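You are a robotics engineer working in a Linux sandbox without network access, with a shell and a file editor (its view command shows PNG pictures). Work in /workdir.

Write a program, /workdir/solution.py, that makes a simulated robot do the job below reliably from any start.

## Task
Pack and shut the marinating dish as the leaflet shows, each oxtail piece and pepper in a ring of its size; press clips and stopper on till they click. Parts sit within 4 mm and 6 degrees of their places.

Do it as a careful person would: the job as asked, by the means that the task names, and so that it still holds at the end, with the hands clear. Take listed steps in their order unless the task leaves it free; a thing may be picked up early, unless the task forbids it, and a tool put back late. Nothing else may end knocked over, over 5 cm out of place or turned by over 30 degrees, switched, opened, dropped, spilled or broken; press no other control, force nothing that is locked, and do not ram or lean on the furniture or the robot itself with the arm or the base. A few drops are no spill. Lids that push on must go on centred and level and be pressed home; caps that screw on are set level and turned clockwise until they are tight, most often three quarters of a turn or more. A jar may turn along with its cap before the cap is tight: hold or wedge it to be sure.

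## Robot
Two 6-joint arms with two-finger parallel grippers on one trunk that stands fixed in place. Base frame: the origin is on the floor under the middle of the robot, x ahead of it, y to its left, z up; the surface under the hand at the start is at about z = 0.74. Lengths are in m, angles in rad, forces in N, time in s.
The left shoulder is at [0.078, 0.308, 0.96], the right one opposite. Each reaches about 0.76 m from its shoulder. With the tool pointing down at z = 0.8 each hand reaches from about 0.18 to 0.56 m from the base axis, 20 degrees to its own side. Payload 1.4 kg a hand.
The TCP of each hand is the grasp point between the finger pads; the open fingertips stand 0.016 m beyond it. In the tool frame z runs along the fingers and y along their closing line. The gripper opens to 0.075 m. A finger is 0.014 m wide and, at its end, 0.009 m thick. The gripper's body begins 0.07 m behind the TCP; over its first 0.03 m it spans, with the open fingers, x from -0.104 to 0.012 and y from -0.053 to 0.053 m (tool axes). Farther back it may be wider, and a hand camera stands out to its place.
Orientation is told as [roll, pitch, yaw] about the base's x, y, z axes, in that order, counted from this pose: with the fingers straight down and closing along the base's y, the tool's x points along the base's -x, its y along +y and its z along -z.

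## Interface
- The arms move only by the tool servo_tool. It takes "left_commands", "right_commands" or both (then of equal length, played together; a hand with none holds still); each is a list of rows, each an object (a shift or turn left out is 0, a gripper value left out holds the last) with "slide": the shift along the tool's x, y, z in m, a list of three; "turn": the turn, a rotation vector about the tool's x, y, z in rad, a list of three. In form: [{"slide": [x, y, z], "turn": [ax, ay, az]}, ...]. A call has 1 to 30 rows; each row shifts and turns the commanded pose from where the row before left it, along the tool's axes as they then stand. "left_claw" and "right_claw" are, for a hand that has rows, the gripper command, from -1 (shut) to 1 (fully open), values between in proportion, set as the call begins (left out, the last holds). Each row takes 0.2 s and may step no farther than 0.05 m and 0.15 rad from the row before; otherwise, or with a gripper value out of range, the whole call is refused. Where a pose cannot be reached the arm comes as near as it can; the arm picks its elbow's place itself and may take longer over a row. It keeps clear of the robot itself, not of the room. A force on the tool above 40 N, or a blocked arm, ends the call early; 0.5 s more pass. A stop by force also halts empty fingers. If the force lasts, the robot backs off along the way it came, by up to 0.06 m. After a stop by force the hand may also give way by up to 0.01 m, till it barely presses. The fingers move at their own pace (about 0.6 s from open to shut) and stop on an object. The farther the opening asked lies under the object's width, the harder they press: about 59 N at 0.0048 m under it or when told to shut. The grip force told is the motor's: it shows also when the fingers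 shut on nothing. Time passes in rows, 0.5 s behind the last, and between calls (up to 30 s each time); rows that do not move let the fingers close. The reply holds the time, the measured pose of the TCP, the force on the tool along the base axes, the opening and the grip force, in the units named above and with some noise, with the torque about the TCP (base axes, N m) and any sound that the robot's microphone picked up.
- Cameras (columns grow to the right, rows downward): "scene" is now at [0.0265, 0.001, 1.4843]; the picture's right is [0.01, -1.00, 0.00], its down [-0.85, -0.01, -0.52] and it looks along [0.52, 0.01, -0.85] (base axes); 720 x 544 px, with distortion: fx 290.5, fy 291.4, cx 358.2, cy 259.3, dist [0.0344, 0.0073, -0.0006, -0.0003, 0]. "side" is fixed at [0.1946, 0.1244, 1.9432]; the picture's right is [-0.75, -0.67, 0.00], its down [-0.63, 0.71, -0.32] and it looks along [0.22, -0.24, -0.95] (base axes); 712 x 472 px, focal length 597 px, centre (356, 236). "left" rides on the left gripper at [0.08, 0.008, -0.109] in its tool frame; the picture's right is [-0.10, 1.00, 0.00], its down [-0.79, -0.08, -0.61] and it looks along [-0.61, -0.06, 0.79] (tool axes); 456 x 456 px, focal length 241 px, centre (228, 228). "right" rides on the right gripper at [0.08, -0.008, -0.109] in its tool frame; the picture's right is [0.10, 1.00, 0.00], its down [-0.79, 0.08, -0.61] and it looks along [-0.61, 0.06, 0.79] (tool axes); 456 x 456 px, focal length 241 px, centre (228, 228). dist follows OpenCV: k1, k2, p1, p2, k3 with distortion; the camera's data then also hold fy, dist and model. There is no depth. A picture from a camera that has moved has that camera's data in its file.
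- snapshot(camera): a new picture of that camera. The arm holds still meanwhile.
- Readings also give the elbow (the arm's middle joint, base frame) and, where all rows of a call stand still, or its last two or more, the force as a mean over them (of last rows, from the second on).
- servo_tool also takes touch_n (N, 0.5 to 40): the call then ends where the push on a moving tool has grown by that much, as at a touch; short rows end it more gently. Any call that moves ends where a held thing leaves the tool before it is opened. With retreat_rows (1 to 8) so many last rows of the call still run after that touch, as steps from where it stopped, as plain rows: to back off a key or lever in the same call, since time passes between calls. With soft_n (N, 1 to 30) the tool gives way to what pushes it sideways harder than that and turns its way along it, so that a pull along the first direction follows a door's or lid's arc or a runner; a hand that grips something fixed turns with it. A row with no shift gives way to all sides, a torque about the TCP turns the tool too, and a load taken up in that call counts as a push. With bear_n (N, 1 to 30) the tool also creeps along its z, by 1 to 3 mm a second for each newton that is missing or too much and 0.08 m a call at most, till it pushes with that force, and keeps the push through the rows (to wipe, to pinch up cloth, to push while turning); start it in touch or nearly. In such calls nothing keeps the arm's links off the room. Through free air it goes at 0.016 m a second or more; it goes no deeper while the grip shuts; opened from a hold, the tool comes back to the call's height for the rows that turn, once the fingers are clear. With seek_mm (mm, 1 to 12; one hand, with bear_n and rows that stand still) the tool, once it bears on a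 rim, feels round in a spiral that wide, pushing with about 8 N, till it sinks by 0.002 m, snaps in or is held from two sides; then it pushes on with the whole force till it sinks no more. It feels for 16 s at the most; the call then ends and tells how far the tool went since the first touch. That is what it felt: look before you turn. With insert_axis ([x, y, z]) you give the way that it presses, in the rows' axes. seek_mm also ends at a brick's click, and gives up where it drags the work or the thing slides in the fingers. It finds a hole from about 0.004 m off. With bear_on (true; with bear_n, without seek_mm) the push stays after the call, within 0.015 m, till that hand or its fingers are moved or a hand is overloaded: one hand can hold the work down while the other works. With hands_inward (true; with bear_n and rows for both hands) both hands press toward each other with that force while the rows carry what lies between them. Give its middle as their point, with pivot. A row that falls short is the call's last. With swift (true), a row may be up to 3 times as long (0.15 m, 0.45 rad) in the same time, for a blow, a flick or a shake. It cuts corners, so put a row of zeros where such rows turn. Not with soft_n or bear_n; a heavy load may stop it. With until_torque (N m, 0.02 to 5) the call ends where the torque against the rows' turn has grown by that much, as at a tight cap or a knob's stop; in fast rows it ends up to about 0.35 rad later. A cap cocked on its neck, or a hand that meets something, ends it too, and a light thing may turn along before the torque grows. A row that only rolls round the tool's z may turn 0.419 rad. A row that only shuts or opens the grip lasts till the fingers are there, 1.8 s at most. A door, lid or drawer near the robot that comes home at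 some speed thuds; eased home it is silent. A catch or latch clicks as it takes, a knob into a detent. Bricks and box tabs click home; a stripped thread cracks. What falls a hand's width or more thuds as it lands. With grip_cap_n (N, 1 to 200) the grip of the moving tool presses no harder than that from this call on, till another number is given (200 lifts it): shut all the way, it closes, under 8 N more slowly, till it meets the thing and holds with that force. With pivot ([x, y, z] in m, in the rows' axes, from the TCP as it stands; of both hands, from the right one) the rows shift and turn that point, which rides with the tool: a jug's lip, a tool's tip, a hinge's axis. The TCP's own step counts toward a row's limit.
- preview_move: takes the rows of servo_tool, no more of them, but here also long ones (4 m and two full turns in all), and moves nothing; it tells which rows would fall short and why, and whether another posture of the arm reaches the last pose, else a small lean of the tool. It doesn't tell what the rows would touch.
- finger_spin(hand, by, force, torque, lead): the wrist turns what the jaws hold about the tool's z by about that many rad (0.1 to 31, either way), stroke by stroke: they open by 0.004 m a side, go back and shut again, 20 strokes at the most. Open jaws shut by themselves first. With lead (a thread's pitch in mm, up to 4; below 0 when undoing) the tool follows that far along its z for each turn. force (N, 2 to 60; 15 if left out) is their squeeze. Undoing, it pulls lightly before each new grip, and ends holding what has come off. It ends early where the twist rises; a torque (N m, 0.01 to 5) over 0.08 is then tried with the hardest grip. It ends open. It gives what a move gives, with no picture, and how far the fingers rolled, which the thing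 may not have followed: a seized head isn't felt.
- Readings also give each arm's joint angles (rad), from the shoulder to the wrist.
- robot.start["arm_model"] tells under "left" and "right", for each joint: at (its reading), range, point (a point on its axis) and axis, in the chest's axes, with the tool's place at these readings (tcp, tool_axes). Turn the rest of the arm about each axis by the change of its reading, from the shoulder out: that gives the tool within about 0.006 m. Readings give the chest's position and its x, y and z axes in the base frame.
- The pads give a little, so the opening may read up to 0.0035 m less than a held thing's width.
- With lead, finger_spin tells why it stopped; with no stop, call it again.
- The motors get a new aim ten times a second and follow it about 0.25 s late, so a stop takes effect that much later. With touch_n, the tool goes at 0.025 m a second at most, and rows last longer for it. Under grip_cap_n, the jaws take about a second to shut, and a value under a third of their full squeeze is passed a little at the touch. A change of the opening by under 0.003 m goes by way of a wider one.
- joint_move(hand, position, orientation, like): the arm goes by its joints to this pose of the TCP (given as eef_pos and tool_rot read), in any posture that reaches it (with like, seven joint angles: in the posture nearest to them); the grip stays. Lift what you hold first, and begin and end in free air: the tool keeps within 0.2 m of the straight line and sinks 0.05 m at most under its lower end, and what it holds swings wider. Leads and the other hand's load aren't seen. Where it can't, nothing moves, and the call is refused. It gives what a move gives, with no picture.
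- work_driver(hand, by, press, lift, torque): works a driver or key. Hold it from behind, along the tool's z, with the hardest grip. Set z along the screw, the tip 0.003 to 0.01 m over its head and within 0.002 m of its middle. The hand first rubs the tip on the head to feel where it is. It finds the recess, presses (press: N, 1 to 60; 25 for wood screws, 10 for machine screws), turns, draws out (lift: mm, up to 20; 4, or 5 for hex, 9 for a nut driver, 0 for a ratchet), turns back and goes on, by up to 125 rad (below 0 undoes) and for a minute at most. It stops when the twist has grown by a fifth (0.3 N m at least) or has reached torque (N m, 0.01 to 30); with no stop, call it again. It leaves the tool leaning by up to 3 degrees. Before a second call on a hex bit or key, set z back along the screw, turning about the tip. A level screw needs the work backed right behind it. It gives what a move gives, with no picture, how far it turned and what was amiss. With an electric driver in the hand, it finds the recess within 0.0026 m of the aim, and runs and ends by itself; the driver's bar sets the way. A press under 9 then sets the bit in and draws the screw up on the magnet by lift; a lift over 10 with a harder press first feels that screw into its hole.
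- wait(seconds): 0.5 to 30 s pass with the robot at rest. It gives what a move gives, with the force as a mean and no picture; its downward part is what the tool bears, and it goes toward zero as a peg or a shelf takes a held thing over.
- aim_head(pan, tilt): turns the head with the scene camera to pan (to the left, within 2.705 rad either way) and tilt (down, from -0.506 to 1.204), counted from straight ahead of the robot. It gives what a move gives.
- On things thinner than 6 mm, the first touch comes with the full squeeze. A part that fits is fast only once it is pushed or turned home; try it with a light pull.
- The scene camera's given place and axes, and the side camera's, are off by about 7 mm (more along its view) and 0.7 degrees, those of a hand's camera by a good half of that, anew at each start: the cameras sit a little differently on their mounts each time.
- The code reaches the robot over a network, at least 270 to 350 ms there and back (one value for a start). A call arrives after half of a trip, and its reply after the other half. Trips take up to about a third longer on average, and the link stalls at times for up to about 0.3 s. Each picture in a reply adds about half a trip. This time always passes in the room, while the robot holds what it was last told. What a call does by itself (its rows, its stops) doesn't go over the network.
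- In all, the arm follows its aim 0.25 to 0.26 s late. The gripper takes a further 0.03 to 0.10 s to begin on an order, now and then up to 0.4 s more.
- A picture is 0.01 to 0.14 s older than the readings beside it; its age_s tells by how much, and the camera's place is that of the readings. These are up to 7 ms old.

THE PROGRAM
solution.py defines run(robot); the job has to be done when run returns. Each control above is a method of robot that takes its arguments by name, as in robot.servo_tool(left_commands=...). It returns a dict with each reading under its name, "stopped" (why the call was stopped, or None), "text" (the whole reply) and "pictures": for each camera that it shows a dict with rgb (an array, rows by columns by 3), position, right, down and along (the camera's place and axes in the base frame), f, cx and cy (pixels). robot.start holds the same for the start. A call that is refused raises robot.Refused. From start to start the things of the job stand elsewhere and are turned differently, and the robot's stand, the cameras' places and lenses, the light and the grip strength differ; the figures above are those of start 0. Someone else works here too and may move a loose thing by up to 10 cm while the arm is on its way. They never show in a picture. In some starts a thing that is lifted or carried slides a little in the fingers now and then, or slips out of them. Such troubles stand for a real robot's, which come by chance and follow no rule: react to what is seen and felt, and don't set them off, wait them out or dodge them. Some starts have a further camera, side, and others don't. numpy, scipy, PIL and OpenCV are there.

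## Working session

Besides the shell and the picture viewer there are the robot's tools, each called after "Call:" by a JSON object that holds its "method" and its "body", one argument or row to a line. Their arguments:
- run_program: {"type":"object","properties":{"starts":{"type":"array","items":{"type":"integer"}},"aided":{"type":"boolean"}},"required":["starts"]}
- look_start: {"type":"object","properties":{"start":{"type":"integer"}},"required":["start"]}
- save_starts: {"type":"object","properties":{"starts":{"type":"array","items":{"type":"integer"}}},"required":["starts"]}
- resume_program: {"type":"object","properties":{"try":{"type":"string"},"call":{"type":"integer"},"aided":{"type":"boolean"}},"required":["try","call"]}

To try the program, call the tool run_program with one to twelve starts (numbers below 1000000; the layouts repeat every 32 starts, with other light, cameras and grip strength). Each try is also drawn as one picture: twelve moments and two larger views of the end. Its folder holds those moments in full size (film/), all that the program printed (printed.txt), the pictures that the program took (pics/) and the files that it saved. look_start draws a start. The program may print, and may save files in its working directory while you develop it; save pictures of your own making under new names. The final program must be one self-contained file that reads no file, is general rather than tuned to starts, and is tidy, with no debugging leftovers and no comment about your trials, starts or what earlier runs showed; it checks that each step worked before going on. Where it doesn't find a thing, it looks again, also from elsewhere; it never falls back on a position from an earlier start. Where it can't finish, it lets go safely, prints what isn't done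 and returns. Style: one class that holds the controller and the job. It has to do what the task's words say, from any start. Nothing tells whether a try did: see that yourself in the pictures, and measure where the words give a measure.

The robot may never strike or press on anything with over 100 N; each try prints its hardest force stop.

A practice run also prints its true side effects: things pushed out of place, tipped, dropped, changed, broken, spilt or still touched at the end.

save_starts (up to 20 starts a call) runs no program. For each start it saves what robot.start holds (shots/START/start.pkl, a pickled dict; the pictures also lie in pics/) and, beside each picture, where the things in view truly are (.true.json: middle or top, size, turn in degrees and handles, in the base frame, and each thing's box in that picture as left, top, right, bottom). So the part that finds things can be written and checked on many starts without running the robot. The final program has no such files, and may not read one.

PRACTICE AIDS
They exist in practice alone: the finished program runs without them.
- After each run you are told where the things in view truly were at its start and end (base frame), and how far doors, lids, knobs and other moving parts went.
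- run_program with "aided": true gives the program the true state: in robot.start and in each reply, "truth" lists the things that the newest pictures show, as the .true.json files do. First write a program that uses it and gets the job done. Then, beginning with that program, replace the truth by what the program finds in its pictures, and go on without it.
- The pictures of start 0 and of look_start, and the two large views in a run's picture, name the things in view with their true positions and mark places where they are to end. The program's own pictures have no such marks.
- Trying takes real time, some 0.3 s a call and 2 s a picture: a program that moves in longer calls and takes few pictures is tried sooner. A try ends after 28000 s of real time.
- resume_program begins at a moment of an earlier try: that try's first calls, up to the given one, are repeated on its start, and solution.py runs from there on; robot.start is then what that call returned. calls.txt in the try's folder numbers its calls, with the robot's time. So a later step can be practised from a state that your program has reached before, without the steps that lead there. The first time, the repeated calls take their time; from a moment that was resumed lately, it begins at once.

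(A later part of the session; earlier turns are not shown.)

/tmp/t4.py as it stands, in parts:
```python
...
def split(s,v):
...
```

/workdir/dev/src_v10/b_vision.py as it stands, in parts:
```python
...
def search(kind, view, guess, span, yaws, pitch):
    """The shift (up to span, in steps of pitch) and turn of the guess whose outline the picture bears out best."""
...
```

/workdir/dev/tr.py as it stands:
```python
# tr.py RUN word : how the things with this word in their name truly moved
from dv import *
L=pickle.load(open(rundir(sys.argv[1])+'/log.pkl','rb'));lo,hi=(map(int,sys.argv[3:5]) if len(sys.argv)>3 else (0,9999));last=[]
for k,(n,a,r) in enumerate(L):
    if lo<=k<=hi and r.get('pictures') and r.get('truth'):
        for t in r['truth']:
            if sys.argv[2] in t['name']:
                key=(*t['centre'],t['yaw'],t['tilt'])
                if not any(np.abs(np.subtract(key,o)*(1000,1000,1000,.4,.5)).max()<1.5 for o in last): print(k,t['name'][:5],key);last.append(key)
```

```bash
cd /workdir/dev; awk '$1>=499 && $1<=668' ../runs/039_start96/notes.txt | grep -v "home\|survey" | cut -c1-175 | head -130; PYTHONPATH=.:$PYTHONPATH python tr.py 039_start96 clip 480 800
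```

```text
499 1336s PLAN clip [646.8 -61.7 740.0] right REST [372.0 -484.0 740.0] cost 13.6 w37 face 270 tilt 42 spin 120 skew -35 roll 0  cpu 2.5
502 1347s    locate clip  sup 0.97 c0.64 seen 0.99 h0 moved [1.1 -2.5 -0.2 0.1 -0.0 6.7] err[8.3 5.6 -0.2 1.3]
502 1347s    locate stopper  sup 0.99 c0.95 seen 0.86 h0 moved [2.8 -0.9 -1.1 -0.0 0.0 -0.0] err[8.8 3.9 -1.1 -88.0]
503 1349s   lower [36.0] at [-0.3 -1.1 38.0] F[-6.4 -2.1 -0.5] M[0.0 -0.5] lag[0.2 5.5 2.4]
505 1354s   lower [13.0 0.0] at [-0.8 -1.1 -4.3] F[2.2 0.2 -0.1] M[-0.3 0.3] lag[1.4 2.8 3.6]
506 1355s  take True gap 38.1
507 1357s   !!  stopped in row 6 (right hand): the held thing left the tool; the commanded pose is now the measured one
507 1357s SETBACK the right hand does not come up
513 1369s PLAN clip [580.5 -305.6 740.0] right REST [388.0 -420.0 740.0] cost 4.5 w16 face 180 tilt 8 spin 180   cpu 2.7
515 1380s    locate clip  sup 0.75 c0.55 seen 0.99 h0 moved [-1.1 -0.6 0.2 -0.0 -0.0 -0.4] err[6.4 1.3 0.2 0.1]
515 1380s    locate dish  sup 0.67 c0.80 seen 0.42 h0 moved [-1.7 -4.9 -0.9 -0.1 0.1 0.8] err[9.7 2.5 -0.9 -0.2]
515 1380s    locate clip NONE sup 0.93 c0.71 seen 0.40 h0 moved [-3.8 2.2 -0.0 -0.0 -0.0 5.7] err[7.1 1.5 -0.0 -2.0]
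516 1382s   lower [36.0] at [0.4 -0.9 33.8] F[-2.1 -0.7 0.2] M[-0.5 -0.1] lag[0.2 1.9 -0.6]
518 1387s   lower [13.0 0.0] at [0.9 0.5 1.9] F[-0.4 -0.1 -0.2] M[0.3 -0.2] lag[0.6 0.3 -1.7]
519 1388s  take True gap 14.6
522 1394s    hold sup 0.73 c0.54 seen 0.49 h0 gap 14.6 moved [-0.4 0.1 1.0 -0.0 -0.0 -0.0] err[6.5 1.1 2.2 -0.0]
522 1394s   aim: tool off [-7.4 0.3 -50.7 0.3 -0.4 -0.0] world [0.3 0.3 51.2] 
523 1398s   lower [13.0] at [-1.5 0.3 11.9] F[0.1 0.5 1.4] M[0.0 0.2] lag[1.6 -0.3 -0.3]
530 1419s   touch 8 h 1.4 at [0.4 -0.6 2.2] F[-0.9 0.4 -0.6] M[0.2 0.2] lag[-0.1 0.8 2.1]
532 1423s  CONFIRM clip False 
532 1423s PLAN clip [388.0 -420.0 740.0] right seat [429.7 -336.3 786.0] cost 2.0 w37 face 90 tilt 0 spin 0   cpu 0.4
534 1428s    locate clip  sup 0.94 c0.69 seen 0.99 h0 moved [-1.5 0.1 -0.1 0.0 0.0 -0.1] err[6.5 -0.1 -0.1 -0.2]
535 1430s   lower [36.0] at [0.2 -0.6 38.5] F[-0.5 0.1 0.4] M[-0.1 0.0] lag[-0.4 1.1 -0.4]
537 1434s   lower [13.0 0.0] at [-1.1 0.2 0.9] F[-0.6 0.7 0.4] M[0.0 0.2] lag[-0.5 1.4 -1.2]
538 1436s  take True gap 36.0
541 1440s    hold sup 0.89 c0.67 seen 0.50 h0 gap 36.0 moved [-0.2 -0.2 -0.2 -0.0 -0.0 0.0] err[8.3 2.4 -0.3 -0.2]
541 1440s    locate lid  sup 0.80 c0.84 seen 0.64 h0 moved [0.3 3.6 -1.1 0.0 0.3 -0.2] err[7.0 2.5 -2.1 -0.1]
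541 1440s   aim: tool off [-0.8 7.4 -49.0 -0.4 0.3 0.0] world [7.4 -0.8 49.0] TRUE[-6.0 0.5 48.0 0.0] tilt 1 EST[-7.6 0.7 48.7]
543 1445s   lower [31.0 22.0] at [-0.8 -0.0 23.4] F[-0.8 -0.6 0.3] M[0.1 0.2] lag[-0.9 0.4 -1.7]
544 1445s    hold sup 0.89 c0.68 seen 0.52 h0 gap 36.0 moved [-0.2 -0.0 -0.0 -0.0 -0.0 0.0] err[7.4 1.9 -0.8 0.1]
544 1445s    locate lid  sup 0.71 c0.72 seen 0.57 h0 moved [-0.2 0.3 -1.5 -0.5 0.4 0.1] err[6.6 2.3 -2.5 -0.1]
544 1445s   aim: tool off [0.0 -0.2 -24.1 -0.2 -0.1 -0.1] world [-0.2 0.1 24.1] TRUE[1.0 -0.5 23.0 0.0] tilt 0 EST[0.0 0.0 23.2]
545 1448s   lower [8.0] at [-0.1 0.1 7.2] F[-0.3 0.1 -0.2] M[0.3 0.3] lag[-1.1 0.5 -1.1]
546 1448s    hold sup 0.92 c0.69 seen 0.51 h0 gap 36.0 moved [0.0 0.0 0.0 -0.0 -0.0 0.0] err[7.4 1.9 -0.6 -0.2]
546 1448s    locate lid  sup 0.77 c0.81 seen 0.54 h0 moved [0.4 -0.4 -0.8 0.3 0.2 -0.2] err[7.1 2.8 -1.8 -0.3]
546 1448s   aim: tool off [-0.6 0.2 -6.5 0.3 0.0 -0.1] world [0.2 -0.6 6.5] TRUE[1.0 -0.5 6.0 0.0] tilt 0 EST[-0.0 0.6 6.4]
547 1451s   !! snap 
547 1451s   lower [-3.0] at [-0.7 -0.6 0.2] F[0.0 -1.3 2.7] M[1.2 2.2] lag[-0.7 1.4 -4.2]
550 1456s  CONFIRM clip True TRUE[1.0 -0.5 6.0 0.0] tilt 0 EST[-0.0 -0.0 0.0]
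552 1461s PLAN clip [633.2 -0.7 740.0] right REST [372.0 -452.0 740.0] cost 12.0 w16 face 180 tilt 42 spin 210 skew -26 roll 0  cpu 2.4
555 1471s    locate clip  sup 0.64 c0.51 seen 0.99 h0 moved [-2.0 1.6 -0.2 -0.0 0.0 8.1] err[9.7 4.0 -0.2 0.6]
555 1471s  take False gap 46.9
558 1480s PLAN clip [635.7 -1.0 740.0] right REST [372.0 -452.0 740.0] cost 14.1 w16 face 180 tilt 42 spin 210 skew -40 roll 0  cpu 3.1
561 1492s    locate clip  sup 0.62 c0.49 seen 0.99 h0 moved [0.2 0.4 -0.3 -0.0 0.0 0.2] err[9.8 3.5 -0.3 0.8]
562 1494s   lower [36.0] at [0.9 -0.0 36.2] F[-0.8 0.5 1.2] M[-0.1 0.3] lag[-1.2 2.2 -4.6]
564 1499s   lower [13.0 0.0] at [-0.7 -0.7 0.2] F[-0.5 -0.7 0.7] M[0.3 0.4] lag[1.2 1.9 -0.7]
565 1500s SETBACK the fingers have not got the clip
570 1511s PLAN clip [633.0 -4.7 740.0] left REST [404.0 44.0 744.0] cost 12.1 w16 face 180 tilt 48 spin 75   cpu 3.9
573 1525s    locate clip  sup 0.92 c0.68 seen 0.99 h0 moved [-6.4 -0.3 0.2 -0.0 -0.0 -2.8] err[13.3 -0.9 0.2 -53.2]
574 1528s   lower [36.0] at [3.8 -4.3 41.6] F[-1.2 0.2 0.0] M[0.1 -0.1] lag[1.4 0.2 1.4]
576 1532s   lower [13.0 0.0] at [0.4 1.4 0.8] F[-0.5 0.8 0.3] M[0.3 0.4] lag[0.4 -0.6 0.8]
577 1534s SETBACK the fingers have not got the clip
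581 1543s PLAN clip [632.7 -4.3 740.0] right REST [404.0 44.0 744.0] cost 13.2 w16 face 180 tilt 42 spin 240 skew 13 roll 0  cpu 3.5
584 1557s    locate clip  sup 0.68 c0.48 seen 0.99 h0 moved [-0.5 -2.1 -0.5 -0.0 -0.0 -4.3] err[9.7 4.6 -0.5 -1.6]
585 1560s   lower [36.0] at [-0.8 -0.4 32.1] F[-1.1 -1.1 -0.9] M[0.1 -0.3] lag[0.0 0.8 -2.4]
587 1564s   lower [13.0 0.0] at [-0.2 -0.2 -1.4] F[-1.9 -1.3 0.0] M[0.0 0.2] lag[1.0 1.2 -2.4]
588 1566s  take True gap 14.4
591 1573s    hold sup 0.82 c0.58 seen 0.43 h0 gap 14.4 moved [-0.1 0.2 1.2 0.0 -0.1 0.3] err[7.3 6.1 1.3 0.2]
591 1573s   aim: tool off [-35.4 -0.2 -38.5 -0.0 0.0 -0.0] world [0.3 0.1 52.3] 
592 1576s   lower [13.0] at [-0.7 -0.4 12.9] F[-1.3 -1.4 1.7] M[-0.4 0.4] lag[0.5 0.3 -2.1]
598 1595s   touch 7 h 0.2 at [0.1 -0.7 1.4] F[0.1 0.0 -0.7] M[0.1 0.2] lag[0.9 1.6 0.6]
600 1599s  CONFIRM clip False 
600 1599s PLAN clip [404.0 44.0 744.0] right seat [501.4 -335.9 786.0] cost 2.2 w37 face 90 tilt 0 spin 180   cpu 0.4
602 1604s    locate clip NONE sup 0.44 c0.34 seen 0.99 h0 moved [1.9 -6.5 0.0 0.0 0.0 0.8] err[0.4 8.6 0.0 -0.0]
604 1607s    locate clip  sup 0.47 c0.34 seen 0.99 h0 moved [2.0 -6.6 0.1 0.0 0.0 1.7] err[0.3 8.5 0.1 0.9]
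604 1607s    locate tray  sup 1.00 c0.98 seen 0.50 h0 moved [0.6 -0.1 -0.6 0.2 -0.3 -0.1] 
605 1610s   lower [36.0] at [-0.1 -2.7 34.9] F[-1.4 -0.7 0.1] M[0.1 -0.2] lag[-0.6 2.1 -0.0]
607 1614s   lower [13.0 0.0] at [0.7 1.3 3.2] F[0.0 -0.1 -0.1] M[-0.3 0.1] lag[-0.9 0.3 -5.3]
608 1615s   lower [0.0] at [-1.0 -0.4 -2.1] F[-1.9 -2.7 0.8] M[0.3 -0.1] lag[0.1 0.7 -3.1]
609 1617s  take True gap 35.5
612 1625s    hold sup 0.35 c0.26 seen 0.52 h0 gap 35.5 moved [-0.0 -0.0 -0.0 0.0 0.0 0.0] err[6.7 -4.3 -0.9 1.6]
612 1625s    locate lid  sup 0.63 c0.61 seen 0.41 h0 moved [-1.0 -0.6 -0.3 -1.2 0.4 -0.9] err[7.7 1.7 -1.3 -1.1]
612 1625s   aim: tool off [-1.2 -1.5 -49.8 0.3 -0.2 -0.7] world [1.6 1.1 49.8] TRUE[-0.0 6.5 51.0 -2.0] tilt 180 EST[1.8 1.2 51.1]
614 1630s   lower [31.0 22.0] at [-0.0 -1.7 21.8] F[-0.2 0.5 1.1] M[-0.3 0.5] lag[-0.2 1.4 -0.9]
615 1630s    hold sup 0.27 c0.26 seen 0.52 h0 gap 35.5 moved [-0.0 -0.0 -0.0 0.0 0.0 0.0] err[7.0 -5.2 -1.1 0.6]
615 1630s    locate lid  sup 0.63 c0.54 seen 0.37 h0 moved [-1.8 -1.4 1.7 -1.0 0.3 0.0] err[9.0 -0.1 0.7 -1.1]
615 1630s   aim: tool off [-0.1 1.4 -19.8 0.1 -0.1 0.2] world [-1.4 0.1 19.8] TRUE[-2.0 4.5 23.0 -2.0] tilt 180 EST[-1.3 0.1 22.9]
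616 1632s   lower [8.0] at [-0.6 -0.1 16.3] F[-2.1 -0.5 4.7] M[1.1 0.1] lag[0.4 1.2 -9.0]
619 1638s   lower [31.0 22.0] at [2.6 -1.9 28.5] F[-0.1 -0.8 0.7] M[-0.1 0.0] lag[0.1 0.6 -2.8]
620 1638s    hold sup 0.24 c0.26 seen 0.52 h0 gap 35.5 moved [-0.0 -0.0 -0.0 0.0 0.0 0.0] err[7.1 -4.0 -0.3 1.5]
620 1638s    locate lid  sup 0.57 c0.53 seen 0.37 h0 moved [0.5 0.2 1.6 -0.7 0.2 0.3] err[8.9 0.4 0.6 -0.8]
620 1638s   aim: tool off [2.3 -1.9 -29.1 0.8 0.1 0.7] world [1.9 -2.3 29.1] TRUE[2.0 1.5 31.0 -3.0] tilt 179 EST[2.4 -2.3 31.7]
621 1641s   lower [19.0] at [-0.3 -2.1 17.1] F[-1.0 0.7 1.0] M[0.2 0.3] lag[0.4 1.7 -0.9]
622 1643s   lower [8.0] at [0.8 -2.6 13.2] F[-0.1 -0.7 3.1] M[0.8 0.7] lag[-0.4 3.7 -6.1]
625 1648s   lower [31.0 22.0] at [2.0 0.9 26.7] F[-0.1 1.3 0.5] M[-0.2 0.4] lag[-0.5 0.0 -1.2]
626 1648s    hold sup 0.24 c0.26 seen 0.52 h0 gap 35.5 moved [-0.0 -0.0 -0.0 0.0 0.0 0.0] err[7.2 -5.0 -1.0 1.1]
626 1648s    locate lid  sup 0.60 c0.55 seen 0.39 h0 moved [-0.6 -0.5 1.7 -1.1 0.5 -0.2] err[9.3 -0.2 0.7 -1.1]
626 1648s   aim: tool off [-1.4 -2.1 -25.5 0.8 -0.2 -0.2] world [2.1 1.3 25.5] TRUE[2.0 5.5 29.0 -2.0] tilt 179 EST[2.5 1.4 29.0]
627 1651s   lower [19.0] at [-1.1 -1.3 17.6] F[-1.0 -0.3 -0.4] M[0.0 -0.3] lag[0.3 0.3 0.5]
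628 1653s   lower [8.0] at [-0.1 -1.2 12.2] F[0.2 -0.1 2.1] M[0.3 0.4] lag[0.5 0.9 -3.8]
629 1653s    hold sup 0.43 c0.33 seen 0.52 h0 gap 35.5 moved [-0.3 -0.6 -5.7 -0.0 -0.0 0.0] err[6.3 -5.2 -6.8 0.9]
629 1653s    locate lid  sup 0.65 c0.52 seen 0.33 h0 moved [0.3 0.4 1.7 -0.7 0.1 -0.0] err[9.0 0.1 0.7 -1.1]
629 1653s   aim: tool off [4.1 0.9 -7.8 0.0 0.0 0.0] world [-1.0 -4.1 7.8] TRUE[-1.0 0.5 16.0 -2.0] tilt 180 EST[-0.8 -4.1 10.2]
630 1656s   lower [-3.0] at [0.5 -2.1 7.0] F[0.9 0.5 8.1] M[1.6 1.2] lag[-0.3 2.4 -13.9]
631 1657s   lead [500.4 -342.6 825.6] F[-0.9 0.2 4.2] M[0.1 0.6] lag[-8.0 5.7 -13.0]
632 1659s   push (2, 0) at [0.1 -2.0 7.6] [0.2 -0.0 0.1] F[-0.8 0.0 3.6] M[0.2 0.4] lag[-4.6 3.3 -7.8]
634 1664s   push (1, 2) at [-0.5 -2.1 7.5] [-0.1 -0.3 0.4] F[-1.4 0.2 2.2] M[0.1 -0.2] lag[-4.3 3.8 -7.4]
636 1670s   push (1, 3.5) at [10.5 -1.9 8.4] [2.1 -0.2 0.0] F[2.6 -0.4 2.8] M[0.3 1.0] lag[-5.6 2.4 -8.1]
637 1672s   lead [508.3 -342.4 824.3] F[-1.7 -0.2 10.8] M[0.7 0.8] lag[-32.3 12.0 -33.5]
638 1674s   push (10, 0) at [9.9 -2.2 7.8] [1.9 -0.2 0.1] F[-0.7 0.6 4.0] M[0.4 0.3] lag[-6.6 3.4 -9.6]
641 1679s   lower [31.0 22.0] at [1.6 -0.1 27.4] F[-1.0 0.6 0.9] M[-0.5 0.3] lag[-0.0 2.2 -1.7]
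642 1679s    hold sup 0.59 c0.37 seen 0.54 h0 gap 35.5 moved [0.2 0.0 0.2 -0.0 0.0 -0.0] err[6.9 -4.1 -6.9 0.7]
642 1679s    locate lid  sup 0.60 c0.55 seen 0.37 h0 moved [0.4 -0.1 1.5 -0.9 0.5 0.2] err[10.0 0.5 0.5 -1.0]
642 1679s   aim: tool off [2.4 0.2 -25.9 0.7 0.0 0.3] world [-0.2 -2.4 25.9] TRUE[1.0 1.5 35.0 -2.0] tilt 179 EST[0.2 -2.5 29.1]
643 1682s   lower [19.0] at [-1.4 -0.1 18.2] F[-1.5 0.1 0.5] M[-0.4 0.2] lag[1.8 2.2 -0.0]
644 1684s   lower [8.0] at [1.0 0.7 11.2] F[1.7 0.3 1.7] M[0.7 0.6] lag[0.9 1.5 -3.2]
645 1684s    hold sup 0.57 c0.38 seen 0.54 h0 gap 35.5 moved [0.1 0.0 0.0 -0.0 0.0 -0.0] err[6.7 -5.0 -6.9 1.1]
645 1684s    locate lid  sup 0.68 c0.54 seen 0.37 h0 moved [0.3 0.5 1.5 -0.8 0.2 0.1] err[9.5 0.8 0.5 -0.8]
645 1684s   aim: tool off [-2.3 -2.2 -11.5 -0.2 -0.0 0.1] world [2.2 2.3 11.5] TRUE[3.0 7.5 20.0 -2.0] tilt 180 EST[2.1 2.3 14.1]
646 1687s   lower [-3.0] at [1.7 -0.2 10.8] F[1.3 0.2 9.4] M[1.4 1.7] lag[-0.7 1.7 -16.6]
647 1688s   lead [503.7 -335.9 829.7] F[-1.0 -0.9 4.6] M[0.5 0.0] lag[-7.7 5.0 -13.9]
648 1690s   push (2, 0) at [1.2 1.2 11.6] [-0.4 0.4 0.5] F[-1.6 -0.4 1.4] M[-0.1 -0.3] lag[-3.1 3.2 -8.3]
650 1696s   push (1, 2) at [2.7 2.6 11.3] [-0.5 -0.0 0.1] F[-1.2 -0.4 2.9] M[0.0 -0.1] lag[-3.1 3.4 -7.7]
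651 1700s   !! pop 
652 1702s   push (1, 3.5) at [7.9 -4.8 7.7] [0.6 1.6 -0.0] F[-5.4 0.0 1.9] M[-0.2 -0.3] lag[-3.6 6.0 -7.7]
653 1704s   lead [509.1 -339.6 824.6] F[1.5 -1.4 12.3] M[1.1 1.6] lag[-29.8 14.5 -35.3]
654 1706s   push (10, 0) at [7.7 -4.1 7.7] [0.6 1.3 0.3] F[-1.3 -0.2 3.4] M[0.5 0.2] lag[-4.2 4.6 -9.7]
657 1712s   lower [31.0 22.0] at [0.9 0.9 26.5] F[0.4 -0.1 -0.8] M[-0.1 0.3] lag[-0.7 0.7 -0.6]
658 1712s    hold sup 0.59 c0.38 seen 0.54 h0 gap 35.5 moved [0.1 -0.0 -0.3 -0.0 0.0 -0.0] err[7.0 -5.3 -6.2 1.2]
658 1712s    locate lid  sup 0.54 c0.54 seen 0.39 h0 moved [-0.1 -0.3 1.4 0.1 0.3 0.6] err[9.8 0.6 0.4 -0.3]
658 1712s   aim: tool off [-2.5 -0.6 -26.7 0.6 -0.4 0.6] world [0.6 2.5 26.7] TRUE[3.0 8.5 34.0 -2.0] tilt 179 EST[0.9 2.7 28.8]
659 1714s   lower [19.0] at [-1.8 -0.6 18.9] F[-0.8 0.3 0.2] M[0.2 0.3] lag[0.9 -0.4 -0.6]
660 1716s   lower [8.0] at [-0.5 -1.5 8.4] F[-0.7 0.9 1.2] M[-0.2 0.1] lag[1.4 0.8 -1.0]
661 1716s    hold sup 0.56 c0.41 seen 0.53 h0 gap 35.5 moved [0.2 0.0 0.7 -0.0 0.0 -0.0] err[7.3 -5.0 -6.0 0.8]
661 1716s    locate lid  sup 0.69 c0.53 seen 0.33 h0 moved [-0.2 0.0 1.3 -1.2 0.2 -0.9] err[9.8 0.4 0.3 -1.2]
661 1716s   aim: tool off [4.1 -3.5 -8.6 -0.3 0.1 -1.0] world [3.4 -4.2 8.6] TRUE[3.0 0.5 16.0 -1.0] tilt 180 EST[3.5 -4.1 11.0]
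662 1719s   lower [-3.0] at [1.8 -1.1 7.8] F[1.1 0.4 6.5] M[1.2 2.5] lag[-0.6 1.9 -11.6]
663 1720s   lead [503.6 -343.0 825.7] F[-2.3 -0.3 4.1] M[0.6 0.6] lag[-9.1 3.6 -14.1]
664 1722s   push (2, 0) at [1.4 -0.8 7.9] [0.1 0.1 -0.2] F[-1.9 0.6 1.8] M[-0.1 -0.1] lag[-4.0 1.6 -8.7]
666 1727s   push (1, 2) at [1.5 -0.5 7.9] [-0.1 0.0 -0.1] F[-0.8 0.3 2.6] M[-0.3 0.0] lag[-4.1 1.9 -8.5]
481 lid c (0.65, -0.311, 0.751, -35.0, 0)
481 lid c (0.365, -0.483, 0.751, 30.0, 0)
481 lid c (0.637, -0.065, 0.751, -76.0, 0)
481 lid c (0.575, -0.306, 0.751, -75.0, 0)
488 lid c (0.425, -0.067, 0.85, 89.0, 0)
491 lid c (0.421, -0.06, 0.82, 89.0, 1)
493 lid c (0.419, -0.059, 0.805, 90.0, 1)
499 lid c (0.419, -0.061, 0.799, 89.0, 0)
512 lid c (0.626, -0.005, 0.751, 127.0, 180)
522 lid c (0.382, -0.421, 0.801, -90.0, 0)
534 lid c (0.383, -0.42, 0.751, -90.0, 0)
541 lid c (0.425, -0.339, 0.847, -90.0, 1)
544 lid c (0.418, -0.338, 0.822, -90.0, 0)
546 lid c (0.418, -0.338, 0.805, -90.0, 0)
552 lid c (0.417, -0.339, 0.799, -90.0, 0)
580 lid c (0.624, -0.007, 0.751, 74.0, 180)
591 lid c (0.397, 0.038, 0.808, 150.0, 177)
602 lid c (0.397, 0.037, 0.755, 151.0, 180)
612 lid c (0.495, -0.332, 0.85, -92.0, 180)
615 lid c (0.493, -0.334, 0.821, -92.0, 180)
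620 lid c (0.497, -0.337, 0.83, -93.0, 179)
626 lid c (0.497, -0.333, 0.828, -92.0, 179)
629 lid c (0.494, -0.338, 0.814, -92.0, 180)
642 lid c (0.495, -0.337, 0.833, -92.0, 179)
645 lid c (0.497, -0.331, 0.819, -92.0, 180)
658 lid c (0.497, -0.33, 0.833, -92.0, 179)
661 lid c (0.497, -0.338, 0.815, -91.0, 180)
677 lid c (0.491, -0.33, 0.818, -92.0, 180)
699 lid c (0.397, 0.04, 0.755, 154.0, 180)
725 lid c (0.494, -0.345, 0.851, 90.0, 179)
728 lid c (0.494, -0.344, 0.822, 90.0, 179)
738 lid c (0.495, -0.345, 0.826, 90.0, 179)
744 lid c (0.495, -0.347, 0.824, 90.0, 179)
750 lid c (0.495, -0.342, 0.825, 90.0, 179)
756 lid c (0.496, -0.349, 0.825, 90.0, 179)
```

```bash
cd /workdir/runs; ls -d */ | wc -l; grep -l "END" */notes.txt | wc -l; grep -E "left the tool|slipped" 0[23]*/notes.txt | cut -c1-150; awk '$1>=237 && $1<=290' 039_start118/notes.txt | grep -v "home\|survey" | cut -c1-175 | head -50
```

```text
102
75
038_start94/notes.txt:65 188s   !!  stopped in row 5 (left hand): the held thing left the tool; the commanded pose is now the measured one
038_start94/notes.txt:210 574s   !!  stopped in row 10 (right hand): the held thing left the tool; the commanded pose is now the measured one
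038_start94/notes.txt:216 589s SETBACK the small oxtail has slipped out
038_start94/notes.txt:245 662s SETBACK the small oxtail has slipped out
039_start118/notes.txt:265 718s SETBACK the small oxtail has slipped
039_start96/notes.txt:507 1357s   !!  stopped in row 6 (right hand): the held thing left the tool; the commanded pose is now the measured one
039_start99/notes.txt:244 659s   !!  stopped in row 1 (left hand): the held thing left the tool; the commanded pose is now the measured one
242 656s   touch 11 h -3.1 at [0.2 0.5 -2.7] F[-0.4 0.1 -0.6] M[0.1 0.0] lag[1.6 -0.2 3.5]
243 656s    hold sup 0.54 c0.56 seen 0.69 h0 gap 36.9 moved [0.0 -0.5 0.3 0.0 0.0 -2.3] err[-1.7 12.2 -1.9 2.1]
243 656s    locate rack  sup 0.71 c0.57 seen 0.64 h16 moved [-0.1 0.1 0.7 -0.1 -0.1 0.1] err[-4.2 12.5 0.7 1.6]
243 656s   aim: tool off [3.1 -0.0 -1.1 0.0 -0.0 -0.0] world [-3.3 -0.1 0.2] TRUE[-2.0 -0.3 0.0 -1.0] tilt 1 EST[-3.2 0.6 0.9]
245 660s    hold sup 0.64 c0.65 seen 0.64 h0 gap 36.9 moved [-0.2 -0.6 -0.4 0.0 0.0 2.4] err[-5.8 11.3 0.5 4.4]
245 660s    locate rack  sup 0.72 c0.57 seen 0.65 h16 moved [0.3 -0.0 0.9 -0.1 0.0 -0.0] err[-4.2 12.8 0.9 1.5]
245 660s   aim: tool off [0.7 -1.1 -2.5 -0.0 -0.0 0.0] world [-1.3 -1.1 2.3] TRUE[0.9 -0.9 2.0 -1.0] tilt 1 EST[-1.5 -0.7 3.1]
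249 668s    locate rack  sup 0.90 c0.53 seen 0.71 h33 moved [-1.3 1.2 0.4 0.1 -0.2 -0.1] err[-5.4 11.5 0.4 1.5]
249 668s    locate small oxtail  sup 0.85 c0.79 seen 0.99 h0 moved [0.0 0.3 0.1 0.0 0.0 -4.7] err[-5.5 11.4 0.6 -0.3]
249 668s   sits small oxtail True [0.0 0.3 0.1 0.0 0.0 -4.7]
249 668s  CONFIRM small oxtail True TRUE[-0.1 -0.7 0.0 -1.0] tilt 0 EST[0.0 0.3 0.0]
251 673s    locate dish  sup 0.93 c0.90 seen 0.66 h0 moved [0.5 -3.0 -1.2 -0.0 0.0 0.0] err[-2.5 12.1 -1.2 1.2]
251 673s    locate rack  sup 0.80 c0.54 seen 0.66 h30 moved [0.9 0.1 1.3 0.1 0.0 0.3] err[-2.6 11.9 0.0 1.5]
251 673s    locate rack  sup 0.80 c0.54 seen 0.66 h30 moved [0.0 0.0 0.0 0.0 0.0 0.0] err[-2.6 11.9 0.0 1.5]
251 673s    locate pepper  sup 0.88 c0.74 seen 0.98 h0 moved [-0.2 -0.5 -0.1 0.0 0.0 0.0] err[-3.1 12.3 -0.1 -1.6]
251 673s    locate pepper  sup 0.95 c0.85 seen 0.98 h0 moved [1.7 -0.1 -0.0 0.0 -0.0 0.0] err[-5.1 11.9 -0.0 -28.7]
251 673s    locate small oxtail  sup 0.81 c0.72 seen 0.98 h0 moved [0.3 0.0 0.1 -0.0 -0.0 -1.2] err[-2.4 11.6 0.1 -1.4]
251 673s  INSPECTED True est [0.9 0.1 0.3] rack[-1.0 0.0 0.0] sm1.0/0.0 sc1.0/1.4 sc1.0/0.0
253 681s PLAN small oxtail [326.4 -144.7 740.0] right REST [340.0 -580.0 740.0] cost 3.9 w43 face 30 tilt -8 spin 195   cpu 3.2
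256 694s    locate small oxtail  sup 0.74 c0.71 seen 0.98 h0 moved [-0.2 -1.2 -0.0 0.0 -0.0 153.1] err[-7.1 11.3 -0.0 7.5]
256 694s    locate dish  sup 0.98 c0.96 seen 0.58 h0 moved [1.1 1.9 -0.6 0.0 0.0 0.0] err[-4.5 13.1 -0.6 1.2]
257 697s   lower [36.0] at [1.6 3.0 38.5] F[-0.2 0.0 1.9] M[0.1 0.1] lag[-0.2 -1.1 -1.3]
259 702s   lower [13.0 0.0] at [-1.6 -1.8 -2.1] F[-1.0 -0.4 0.0] M[0.1 0.6] lag[2.7 0.8 0.3]
261 704s    hold sup 0.66 c0.64 seen 0.76 h0 gap 38.8 moved [0.6 1.8 -0.2 -0.0 0.0 -5.7] err[-6.4 8.9 -0.4 1.8]
261 704s  take True gap 38.8
265 718s SETBACK the small oxtail has slipped
266 722s   !!  stopped in row 11 (right hand): the force on the tool changed by as much as was asked; the commanded pose now lies on the row's line, as far along as the tool g
270 730s PLAN small oxtail [340.8 -580.5 740.0] right seat [494.4 -185.3 753.0] cost 3.2 w43 face 180 tilt 8 spin 90   cpu 0.1
272 736s    locate small oxtail  sup 0.72 c0.60 seen 0.98 h0 moved [-0.9 -2.8 0.1 0.0 -0.0 163.9] err[4.1 9.3 0.1 -4.3]
272 736s    locate lid  sup 0.94 c0.92 seen 0.44 h0 moved [-0.0 -0.1 -0.6 0.9 -0.2 0.1] err[1.0 10.7 -0.6 1.2]
273 739s   lower [36.0] at [1.4 -0.8 36.5] F[0.6 0.4 0.3] M[0.1 -0.1] lag[-0.7 3.2 -0.7]
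275 743s   lower [13.0 0.0] at [-0.7 2.4 -1.6] F[-0.3 0.2 0.0] M[0.2 0.4] lag[-0.4 0.5 0.0]
277 746s    hold sup 0.71 c0.60 seen 0.58 h0 gap 33.0 moved [-1.8 1.0 -0.3 -0.0 0.0 5.5] err[3.4 8.5 -0.2 -0.8]
277 746s  take True gap 33.0
280 754s    hold sup 0.71 c0.55 seen 0.57 h0 gap 33.0 moved [-0.3 0.1 -0.4 -0.0 0.0 3.3] err[-0.5 13.6 -2.9 3.0]
280 754s    locate rack  sup 0.87 c0.53 seen 0.49 h30 moved [-1.6 -1.3 0.4 0.1 -0.0 -0.0] err[-3.3 11.5 0.4 1.5]
280 754s   aim: tool off [-9.4 -1.0 -67.1 0.0 -0.0 -0.0] world [-0.3 -0.6 67.7] TRUE[-2.4 -2.4 71.0 7.2] tilt 2 EST[-0.1 -0.6 68.1]
282 759s   lower [52.0 17.0] at [0.4 1.2 17.4] F[1.0 0.9 0.6] M[0.0 0.3] lag[-1.5 0.5 2.2]
283 759s    hold sup 0.68 c0.61 seen 0.57 h0 gap 33.0 moved [-0.0 -0.1 -0.1 -0.0 0.0 0.4] err[-0.5 13.1 -3.1 2.5]
283 759s    locate rack  sup 0.80 c0.53 seen 0.43 h27 moved [0.1 0.2 0.4 -0.0 -0.0 -0.0] err[-3.5 11.6 0.4 1.5]
283 759s   aim: tool off [-3.4 0.7 -17.2 -0.0 0.0 -0.0] world [0.9 0.8 17.5] TRUE[-2.1 -0.2 21.0 8.2] tilt 2 EST[0.7 1.0 17.9]
```

```bash
cd /workdir/runs; cat > /tmp/x.py <<'E'
import glob,re
for f in sorted(glob.glob('/workdir/runs/0[23]*/notes.txt')):
    Ls=open(f).read().split('\n')
    for i,l in enumerate(Ls):
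        if 'PLAN clip' in l and (' skew ' in l or re.search(r'tilt (3[6-9]|4|5)\d? ',l)):
            o=[]
            for m in Ls[i+1:]:
                if 'PLAN' in m: break
                if 'take' in m: o.append(' '.join(m.split()[2:]))
                if 'SETBACK' in m or '!!' in m: o.append(' '.join(m.split()[2:9]))
                if ' hold ' in m and len(o)==1: o.append(re.search(r'sup [\d.]+',m)[0]+' '+re.search(r'gap.*?\]',m)[0])
            if o and 'False' not in o[0]: print(f[14:-10],l.split()[0],re.search(r'cost.*?(?=cpu)',l)[0].replace('spin','s').replace('face','f'),o)
E
python /tmp/x.py | cut -c1-210; sed -n 8,60p /workdir/dev/src/b_vision.py; sed -n 122,133p /workdir/dev/src/b_vision.py
```

```text
028_start24 744 cost 5.8 w16 f 0 tilt 0 s 45 skew 0 roll 12   ['SETBACK the hand does not get down']
028_start24 754 cost 8.2 w16 f 0 tilt -15 s 255 skew 0 roll 0   ['take True gap 14.9', 'sup 0.91 gap 14.9 moved [-0.9 -0.1 -0.7 0.0 -0.0 0.0]']
029_start7 601 cost 7.3 w37 f 270 tilt 36 s 105    ['take True gap 36.1', 'sup 0.61 gap 35.9 moved [0.9 -0.0 1.5 0.0 -0.0 -0.0]']
030_start64 577 cost 12.6 w37 f 270 tilt 48 s 120    ['take True gap 36.0', 'sup 0.59 gap 36.0 moved [0.0 0.0 -3.0 0.0 0.0 -0.0]']
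030_start64 630 cost 16.5 w37 f 270 tilt 48 s 120 skew -28 roll 0   ['SETBACK the fingers have not got the', '!! right hand out of reach, approached']
030_start64 651 cost 17.0 w16 f 180 tilt 48 s 225 skew 0 roll -12   ['SETBACK the clip is not where it']
030_start64 668 cost 18.1 w37 f 90 tilt 54 s 300 skew 28 roll 0   ['SETBACK the clip is not where it']
031_start81 474 cost 6.7 w16 f 180 tilt 23 s 195 skew -13 roll 0   ['take True gap 14.3', 'sup 0.68 gap 14.3 moved [-0.2 -0.5 1.4 0.0 -0.0 -0.0]']
031_start81 555 cost 7.9 w37 f 90 tilt -15 s 165 skew -13 roll 0   ['take True gap 38.1', 'sup 0.21 gap 38.1 moved [-0.0 -0.0 -0.0 0.0 0.0 0.0]']
032_start64 492 cost 12.8 w37 f 270 tilt 48 s 120    ['take True gap 36.2', 'sup 0.73 gap 36.2 moved [0.3 0.1 -1.4 0.1 -0.0 0.0]']
032_start64 538 cost 13.4 w16 f 180 tilt 42 s 210 skew 52 roll 0   ['SETBACK the fingers have not got the']
032_start64 551 cost 13.5 w16 f 0 tilt -15 s 255 skew -52 roll -12   ['SETBACK the fingers have not got the']
032_start64 564 cost 15.1 w16 f 180 tilt 36 s 210 skew 26 roll 12   ['!! stopped in row 7 (right hand):', 'SETBACK the right hand met something on']
032_start64 574 cost 15.4 w16 f 180 tilt 48 s 210 skew 39 roll 0   ['take True gap 15.0', 'sup 0.48 gap 15.0 moved [-0.0 0.0 2.1 0.0 0.0 1.0]']
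032_start64 615 cost 8.8 w16 f 0 tilt 30 s 45 skew -13 roll 0   ['take True gap 14.5', 'sup 0.43 gap 14.4 moved [-0.1 0.1 -4.1 -0.0 -0.0 1.6]']
032_start67 597 cost 12.0 w37 f 270 tilt 16 s 0 skew -13 roll 12   ['take True gap 36.4', 'sup 0.69 gap 36.4 moved [0.2 0.0 0.0 0.0 0.0 6.7]']
032_start67 641 cost 8.6 w16 f 180 tilt 36 s 105    ['take True gap 14.4', 'sup 1.00 gap 14.4 moved [-0.1 -0.1 1.0 -0.0 -0.0 0.0]']
033_start66 469 cost 5.0 w37 f 270 tilt 0 s 345 skew 12 roll 0   ['take True gap 38.2', 'sup 0.94 gap 38.2 moved [0.2 0.4 -0.4 0.0 0.0 0.5]']
033_start70 405 cost 10.7 w16 f 0 tilt -8 s 75 skew -40 roll 0   ['take True gap 14.8', 'sup 0.80 gap 14.7 moved [-0.9 -0.3 -6.5 0.0 -0.0 -0.2]']
033_start86 558 cost 6.7 w16 f 180 tilt 16 s 195 skew 13 roll 0   ['take True gap 14.5', 'sup 0.71 gap 14.5 moved [0.2 -0.3 -0.3 0.0 -0.0 -0.2]']
033_start88 635 cost 8.3 w16 f 0 tilt 16 s 330 skew 13 roll 0   ['take True gap 14.7', 'sup 0.82 gap 14.6 moved [-0.3 -0.3 -1.9 0.0 0.0 -1.2]']
034_start71 510 cost 5.5 w37 f 90 tilt -15 s 165 skew 12 roll 0   ['SETBACK the clip is not where it', '!! stopped in row 7 (right hand):']
034_start71 526 cost 8.7 w37 f 270 tilt 36 s 120 skew -12 roll 0   ['take True gap 37.8', 'sup 0.51 gap 37.8 moved [0.4 -0.2 0.6 0.0 -0.0 -0.5]']
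034_start79 626 cost 13.5 w16 f 180 tilt -8 s 90 skew 0 roll 12   ['take True gap 15.1', 'sup 0.66 gap 15.1 moved [0.6 0.2 -0.7 0.0 0.0 0.0]']
034_start88 493 cost 5.4 w16 f 180 tilt 0 s 105 skew 26 roll 0   ['take True gap 14.8', 'sup 1.00 gap 14.7 moved [0.7 0.3 -4.7 0.0 -0.0 -0.5]']
035_start69 471 cost 13.0 w16 f 0 tilt -8 s 60 skew -40 roll -12   ['!! right hand out of reach, approached', 'SETBACK the right hand met something on']
035_start69 482 cost 11.5 w16 f 0 tilt 8 s 30 skew -40 roll 0   ['take True gap 15.0', 'sup 0.89 gap 15.0 moved [-0.5 0.5 -8.8 -0.0 0.0 -3.7]']
035_start77 461 cost 7.2 w16 f 0 tilt 0 s 30 skew 13 roll 0   ['take True gap 14.6', 'sup 0.74 gap 14.6 moved [0.4 -0.5 0.5 0.0 0.0 -0.8]']
036_start68 572 cost 4.5 w37 f 270 tilt -8 s 120 skew 12 roll 0   ['take True gap 37.8', 'sup 0.88 gap 37.8 moved [0.5 -0.3 0.4 0.0 0.0 0.7]']
037_start80 443 cost 8.1 w16 f 180 tilt 36 s 225    ['take True gap 14.9', 'sup 0.55 gap 14.8 moved [-0.1 -0.0 1.6 0.0 -0.0 -0.0]']
037_start84 463 cost 5.2 w16 f 180 tilt 8 s 180 skew -13 roll 0   ['take True gap 14.7', 'sup 0.80 gap 14.7 moved [-0.1 -0.1 0.1 -0.0 -0.0 0.6]']
037_start87 474 cost 8.5 w16 f 180 tilt 30 s 105 skew 13 roll 0   ['take True gap 14.5', 'sup 0.47 gap 14.5 moved [0.0 0.3 -0.1 -0.0 -0.0 0.7]']
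038_start92 530 cost 7.3 w37 f 90 tilt 0 s 165 skew 0 roll 12   ['take True gap 35.9', 'sup 0.90 gap 36.1 moved [1.0 0.6 2.9 -0.0 -0.0 0.1]']
038_start92 570 cost 5.0 w37 f 270 tilt -8 s 345 skew -12 roll 0   ['take True gap 38.3', 'sup 0.93 gap 38.3 moved [0.4 -0.1 0.1 0.0 -0.0 -0.9]']
039_start111 651 cost 13.8 w16 f 180 tilt -15 s 345 skew 0 roll 12   ['take True gap 15.1', 'sup 0.58 gap 15.1 moved [0.6 -0.4 -0.4 0.0 -0.0 0.0]']
039_start118 605 cost 11.5 w37 f 270 tilt 42 s 120 skew -24 roll 0   ['take True gap 39.3', 'sup 0.53 gap 39.3 moved [-0.2 0.1 -0.5 0.0 -0.0 -1.0]']
039_start90 519 cost 4.7 w16 f 0 tilt -8 s 45 skew 13 roll 0   ['take True gap 14.4', 'sup 0.89 gap 14.4 moved [0.9 -0.2 2.0 0.0 -0.0 0.5]']
039_start90 606 cost 5.2 w16 f 0 tilt 0 s 15 skew 26 roll 0   ['take True gap 14.6', 'sup 0.76 gap 14.6 moved [-0.7 0.0 -3.4 0.0 0.0 0.2]']
039_start96 460 cost 11.9 w37 f 270 tilt 42 s 120    ['take True gap 35.9', 'sup 0.59 gap 35.9 moved [0.2 -0.0 0.3 -0.0 0.0 -0.0]']
039_start96 499 cost 13.6 w37 f 270 tilt 42 s 120 skew -35 roll 0   ['take True gap 38.1', '!! stopped in row 6 (right hand):', 'SETBACK the right hand does not come']
039_start96 558 cost 14.1 w16 f 180 tilt 42 s 210 skew -40 roll 0   ['SETBACK the fingers have not got the']
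039_start96 570 cost 12.1 w16 f 180 tilt 48 s 75    ['SETBACK the fingers have not got the']
039_start96 581 cost 13.2 w16 f 180 tilt 42 s 240 skew 13 roll 0   ['take True gap 14.4', 'sup 0.82 gap 14.4 moved [-0.1 0.2 1.2 0.0 -0.1 0.3]']
039_start99 592 cost 10.3 w37 f 270 tilt 16 s 30 skew -12 roll 12   ['take True gap 36.7', 'sup 0.61 gap 36.7 moved [0.8 -0.1 -0.0 0.0 -0.0 -6.6]']
039_start99 632 cost 8.4 w16 f 180 tilt 36 s 240    ['take True gap 15.0', 'sup 0.66 gap 15.0 moved [-0.1 -0.0 0.6 0.0 -0.0 -0.0]']
039_start99 671 cost 10.4 w16 f 180 tilt 36 s 180    ['take True gap 14.9', 'sup 0.60 gap 14.9 moved [-0.1 -0.4 1.2 0.0 -0.0 -0.0]']

def lathe(*profile, x=0.0, y=0.0, stretch=1.0):
    """The corners of a round solid from (radius, height) pairs; stretch makes it longer along y."""
    t = np.arange(28) * 2 * math.pi / 28
    return np.vstack([np.c_[x + r * np.cos(t), y + stretch * r * np.sin(t), np.full(28, z)] for r, z in profile]) * MM


def crown(radii, heights, top, inset, corners=range(12)):
    """The corners of a flat, uneven solid from the radius and height of its rim at every 30 degrees."""
    t, r, z = np.array([np.arange(12) * 30 * DEG, radii, heights])[:, list(corners)]
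    return np.vstack([np.c_[r * np.cos(t), r * np.sin(t), z],
                      np.c_[(r - inset) * np.cos(t), (r - inset) * np.sin(t), np.full(len(t), top)]]) * MM


def fourfold(x, y):
    return [(a * x, b * y) for a in (1, -1) for b in (1, -1)]


@dataclass(eq=False)
class Grip:
    turns: tuple            # ways in which the hand may face, in 24ths of a turn from the part's x
    width: float
    height: float
    cost: float = 0.0
    spare: float = 8        # how much wider the jaws must be as they come down
    skew: float = 0.0       # a turn and a roll of the hand that the part follows as the jaws shut
    roll: float = 0.0
    locks: bool = False     # held by its corners, the part does not follow the turn
    beyond: float = 0.0     # how far past the part's middle the fingers are
    plain: "Grip" = None    # for a makeshift, the grip that it ends in

    def tool(self, facing, tilt, shut=False):
        """The tool's pose in the frame of the part."""
        askew = turn(2, self.skew * self.locks) if shut else turn(2, self.skew) @ turn(0, self.roll)
        return turn(2, facing) @ shift(self.beyond * MM, 0, self.height * MM) @ askew @ turn(1, -tilt) @ DOWN @ shift(z=-PINCH)


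def with_makeshifts(grip, length, skews, rolls=(), offsets=()):
    """A grip on a block of that length, and askew ones that serve to bring the part out of a tight or far place."""
    return (grip,) + tuple(
        replace(grip, cost=grip.cost + 1 + 6 * (skew / max(skews)) ** 2 + abs(roll) / 3 + beyond / 2,
                spare=8 + grip.width * (math.cos(skew * DEG) - 1) + length * abs(math.sin(skew * DEG)) + 0.15 * abs(roll),
                skew=skew * DEG, roll=roll * DEG, locks=grip.width > length, beyond=beyond, plain=grip)
        for skew in (0, *skews, *np.negative(skews)) for roll in (0, *rolls) for beyond in (0, *offsets)
        if (skew or roll or beyond) and not (roll and beyond))


@dataclass(eq=False)
class Kind:
    name: str
    layers: list            # (colour, least step of that colour at an edge, convex solids that show it)
    bulk: list              # (x, y, half x, half y, low, high, corner radius) of the room it takes
    patch: tuple = None     # (colour, its height, its length, its width) as seen from above
    (Grip(ALONG, 48, 25), Grip(ANY, 55, 25, 0.7)), ANY, 15 * DEG, 25)
CLIP = Kind(
    "clip", [("blue", 0.2, [box(0, 0, 18.2, 7.1, 16.3, 22.8)] + [box(a * 16.8, 0, 1.4, 7.1, 0.8, 22.8) for a in (1, -1)])],
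    [(0, 0, 18.5, 8, 0, 23, 0)], ("blue", 16, 41, 21),
    with_makeshifts(Grip((6, 18), 37, 17), 16, (12, 24, 35), (-12, 12))
    + with_makeshifts(Grip((0, 12), 16, 17, 0.5), 37, (13, 26, 40), (-12, 12), (7,)),
    swing=24 * DEG)
STOPPER = Kind(
    "stopper", [("red", 0.15, [lathe((11, 12.5), (11, 25)), lathe((5.5, 0), (5.5, 12.5))])],
    [(0, 0, 11, 11, 0, 25, 11)], ("red", 18, 26, 21), (Grip(ANY, 22, 22),), ANY, 0.0)
FLAT = (DISH, RACK, LID, TRAY)
OXTAIL = (SMALL, LARGE)
```

```bash
cd /workdir/runs; for s in 90 94 99; do echo == $s; grep -E "sits|CONFIRM (sm|la|pe|ra)|INSPECTED|CORRECT" 039_start$s/notes.txt | tail -14 | sed -e 's/ oxtail//' | cut -c1-170; done
```

```text
== 90
365 955s  CONFIRM large False 
392 1022s   sits large True [2.2 0.8 0.1 0.0 -0.0 7.0]
392 1022s  CONFIRM large True TRUE[2.4 -0.3 0.0 5.8] tilt 0 EST[2.2 0.7 0.0]
396 1031s   sits large True [-0.1 -2.0 0.2 0.0 -0.0 13.7]
398 1038s   sits large True [2.3 0.7 0.1 0.0 -0.0 -1.2]
398 1038s  INSPECTED True est [0.5 2.1 0.2] rack[-0.0 -2.0 1.0] la0.7/3.0 la2.8/2.0 la2.4/3.2 la3.5/2.2 sm1.8/2.2 sm2.8/2.8 sc1.1/3.2 sc2.1/2.8
400 1043s  CORRECT rack TRUE[0.0 2.0 0.0 1.0] tilt 0 EST[0.5 2.1 0.0]
422 1100s   sits small True [-3.4 -0.7 0.0 0.0 0.0 -3.8]
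422 1100s  INSPECTED False est [-0.9 1.0 -0.5] rack[1.0 -1.0 0.0] la0.0/1.4 la3.2/4.0 la2.0/3.2 la2.8/1.4 sm1.0/1.0 sm3.6/3.6 sc1.4/2.8 sc2.2/2.2
447 1155s   sits small True [-2.1 -0.5 0.1 0.0 0.0 -9.1]
447 1155s  CONFIRM small True TRUE[-1.3 -1.1 0.0 1.7] tilt 0 EST[-2.0 -0.7 0.0]
451 1166s   sits small True [-1.9 -0.5 0.1 -0.0 0.0 -9.6]
451 1166s  INSPECTED True est [-0.6 1.0 -0.4] rack[1.0 -1.0 0.0] la0.0/1.4 la3.2/4.0 la2.0/3.2 la2.8/1.4 sm1.0/1.0 sm2.0/1.4 sc1.4/2.8 sc2.2/2.2
480 1233s   sits lid True [0.1 -2.8 -2.7 0.1 -0.1 0.0]
== 94
414 1092s   sits small True [-1.5 -3.3 0.1 0.0 0.0 -1.0]
414 1092s  INSPECTED False est [-0.6 0.9 0.3] rack[1.0 -0.3 1.0] la2.6/3.8 la0.6/0.8 la3.5/2.6 la0.8/3.0 sm1.7/2.2 sm4.2/3.9 sc0.6/0.7 sc1.6/2.9
436 1143s   sits small False [-2.0 -2.0 0.0 0.0 0.0 -8.1]
436 1143s  CORRECT small TRUE[-2.2 -2.6 0.0 -5.2] tilt 0 EST[-2.0 -2.0 0.0]
450 1180s   sits small True [0.3 0.6 0.1 0.0 0.0 -0.3]
450 1180s  CONFIRM small True TRUE[0.3 0.7 0.0 -5.2] tilt 0 EST[0.4 0.6 0.0]
452 1184s  INSPECTED True est [-0.5 0.9 0.3] rack[1.0 -0.3 1.0] la2.6/3.8 la0.6/0.8 la3.5/2.6 la0.8/3.0 sm1.7/2.2 sm0.3/0.6 sc0.6/0.7 sc1.6/2.9
454 1192s  CORRECT rack TRUE[-1.0 0.3 0.0 1.0] tilt 0 EST[-0.5 0.9 0.0]
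476 1248s   sits small True [-1.4 -2.7 0.0 -0.0 0.0 1.2]
476 1248s  INSPECTED True est [-0.7 1.4 0.0] rack[1.0 -0.3 0.0] la3.0/3.8 la0.6/1.5 la3.1/3.4 la2.3/3.0 sm1.6/2.2 sm3.0/2.6 sc0.4/1.3 sc2.4/3.2
478 1256s  CORRECT rack TRUE[-1.0 0.3 0.0 0.0] tilt 0 EST[-0.7 1.4 0.0]
498 1306s   sits small True [-1.1 -2.5 0.0 0.0 0.0 4.5]
498 1306s  INSPECTED True est [-1.1 -0.5 0.7] rack[1.2 0.7 1.0] la3.0/3.8 la0.6/1.7 la3.5/2.0 la1.7/3.6 sm1.7/1.7 sm2.8/3.6 sc1.1/0.7 sc1.9/2.9
528 1379s   sits lid True [-0.5 0.1 -1.7 -0.2 0.3 0.1]
== 99
454 1225s  CONFIRM large False 
480 1283s   sits large True [1.0 0.6 0.2 0.0 -0.0 4.5]
480 1283s  CONFIRM large True TRUE[1.0 0.7 0.0 3.6] tilt 0 EST[1.0 0.6 0.0]
484 1291s   sits large True [0.8 0.6 0.1 0.0 -0.0 -0.6]
484 1291s  INSPECTED True est [-1.4 -0.0 0.1] rack[2.0 1.0 0.0] la1.4/3.0 la1.0/2.8 la3.2/1.0 sm1.0/2.8 sm1.0/2.8 sc2.2/1.4 sc1.4/3.6
516 1370s   sits large False [4.5 -0.6 0.2 0.0 -0.0 -4.8]
516 1370s  CORRECT large TRUE[5.4 -1.6 0.0 -5.4] tilt 0 EST[4.5 -1.0 0.0]
533 1416s   sits large True [-1.2 1.2 0.1 0.0 -0.0 -3.2]
533 1416s  CONFIRM large True TRUE[-0.3 1.1 0.0 -8.4] tilt 0 EST[-1.0 1.3 0.0]
536 1429s  INSPECTED True est [-1.9 -0.0 0.2] rack[1.0 1.0 0.0] la1.0/2.2 la1.4/2.0 la1.4/2.8 la2.2/1.0 sm1.4/2.8 sm1.0/2.2 sc2.0/1.4 sc2.2/3.6
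538 1436s  CORRECT rack TRUE[-1.0 -1.0 0.0 0.0] tilt 0 EST[-1.9 -0.0 0.0]
560 1496s   sits large True [0.5 1.8 0.1 0.0 -0.0 -7.1]
560 1496s  INSPECTED True est [-0.1 1.0 0.1] rack[-0.0 0.0 0.0] la1.4/1.4 la2.2/2.2 la1.0/1.0 la3.6/3.6 sm0.0/0.0 sm0.0/0.0 sc2.2/2.2 sc1.4/1.4
590 1574s   sits lid True [-0.2 0.9 -3.2 0.6 0.7 0.3]
```

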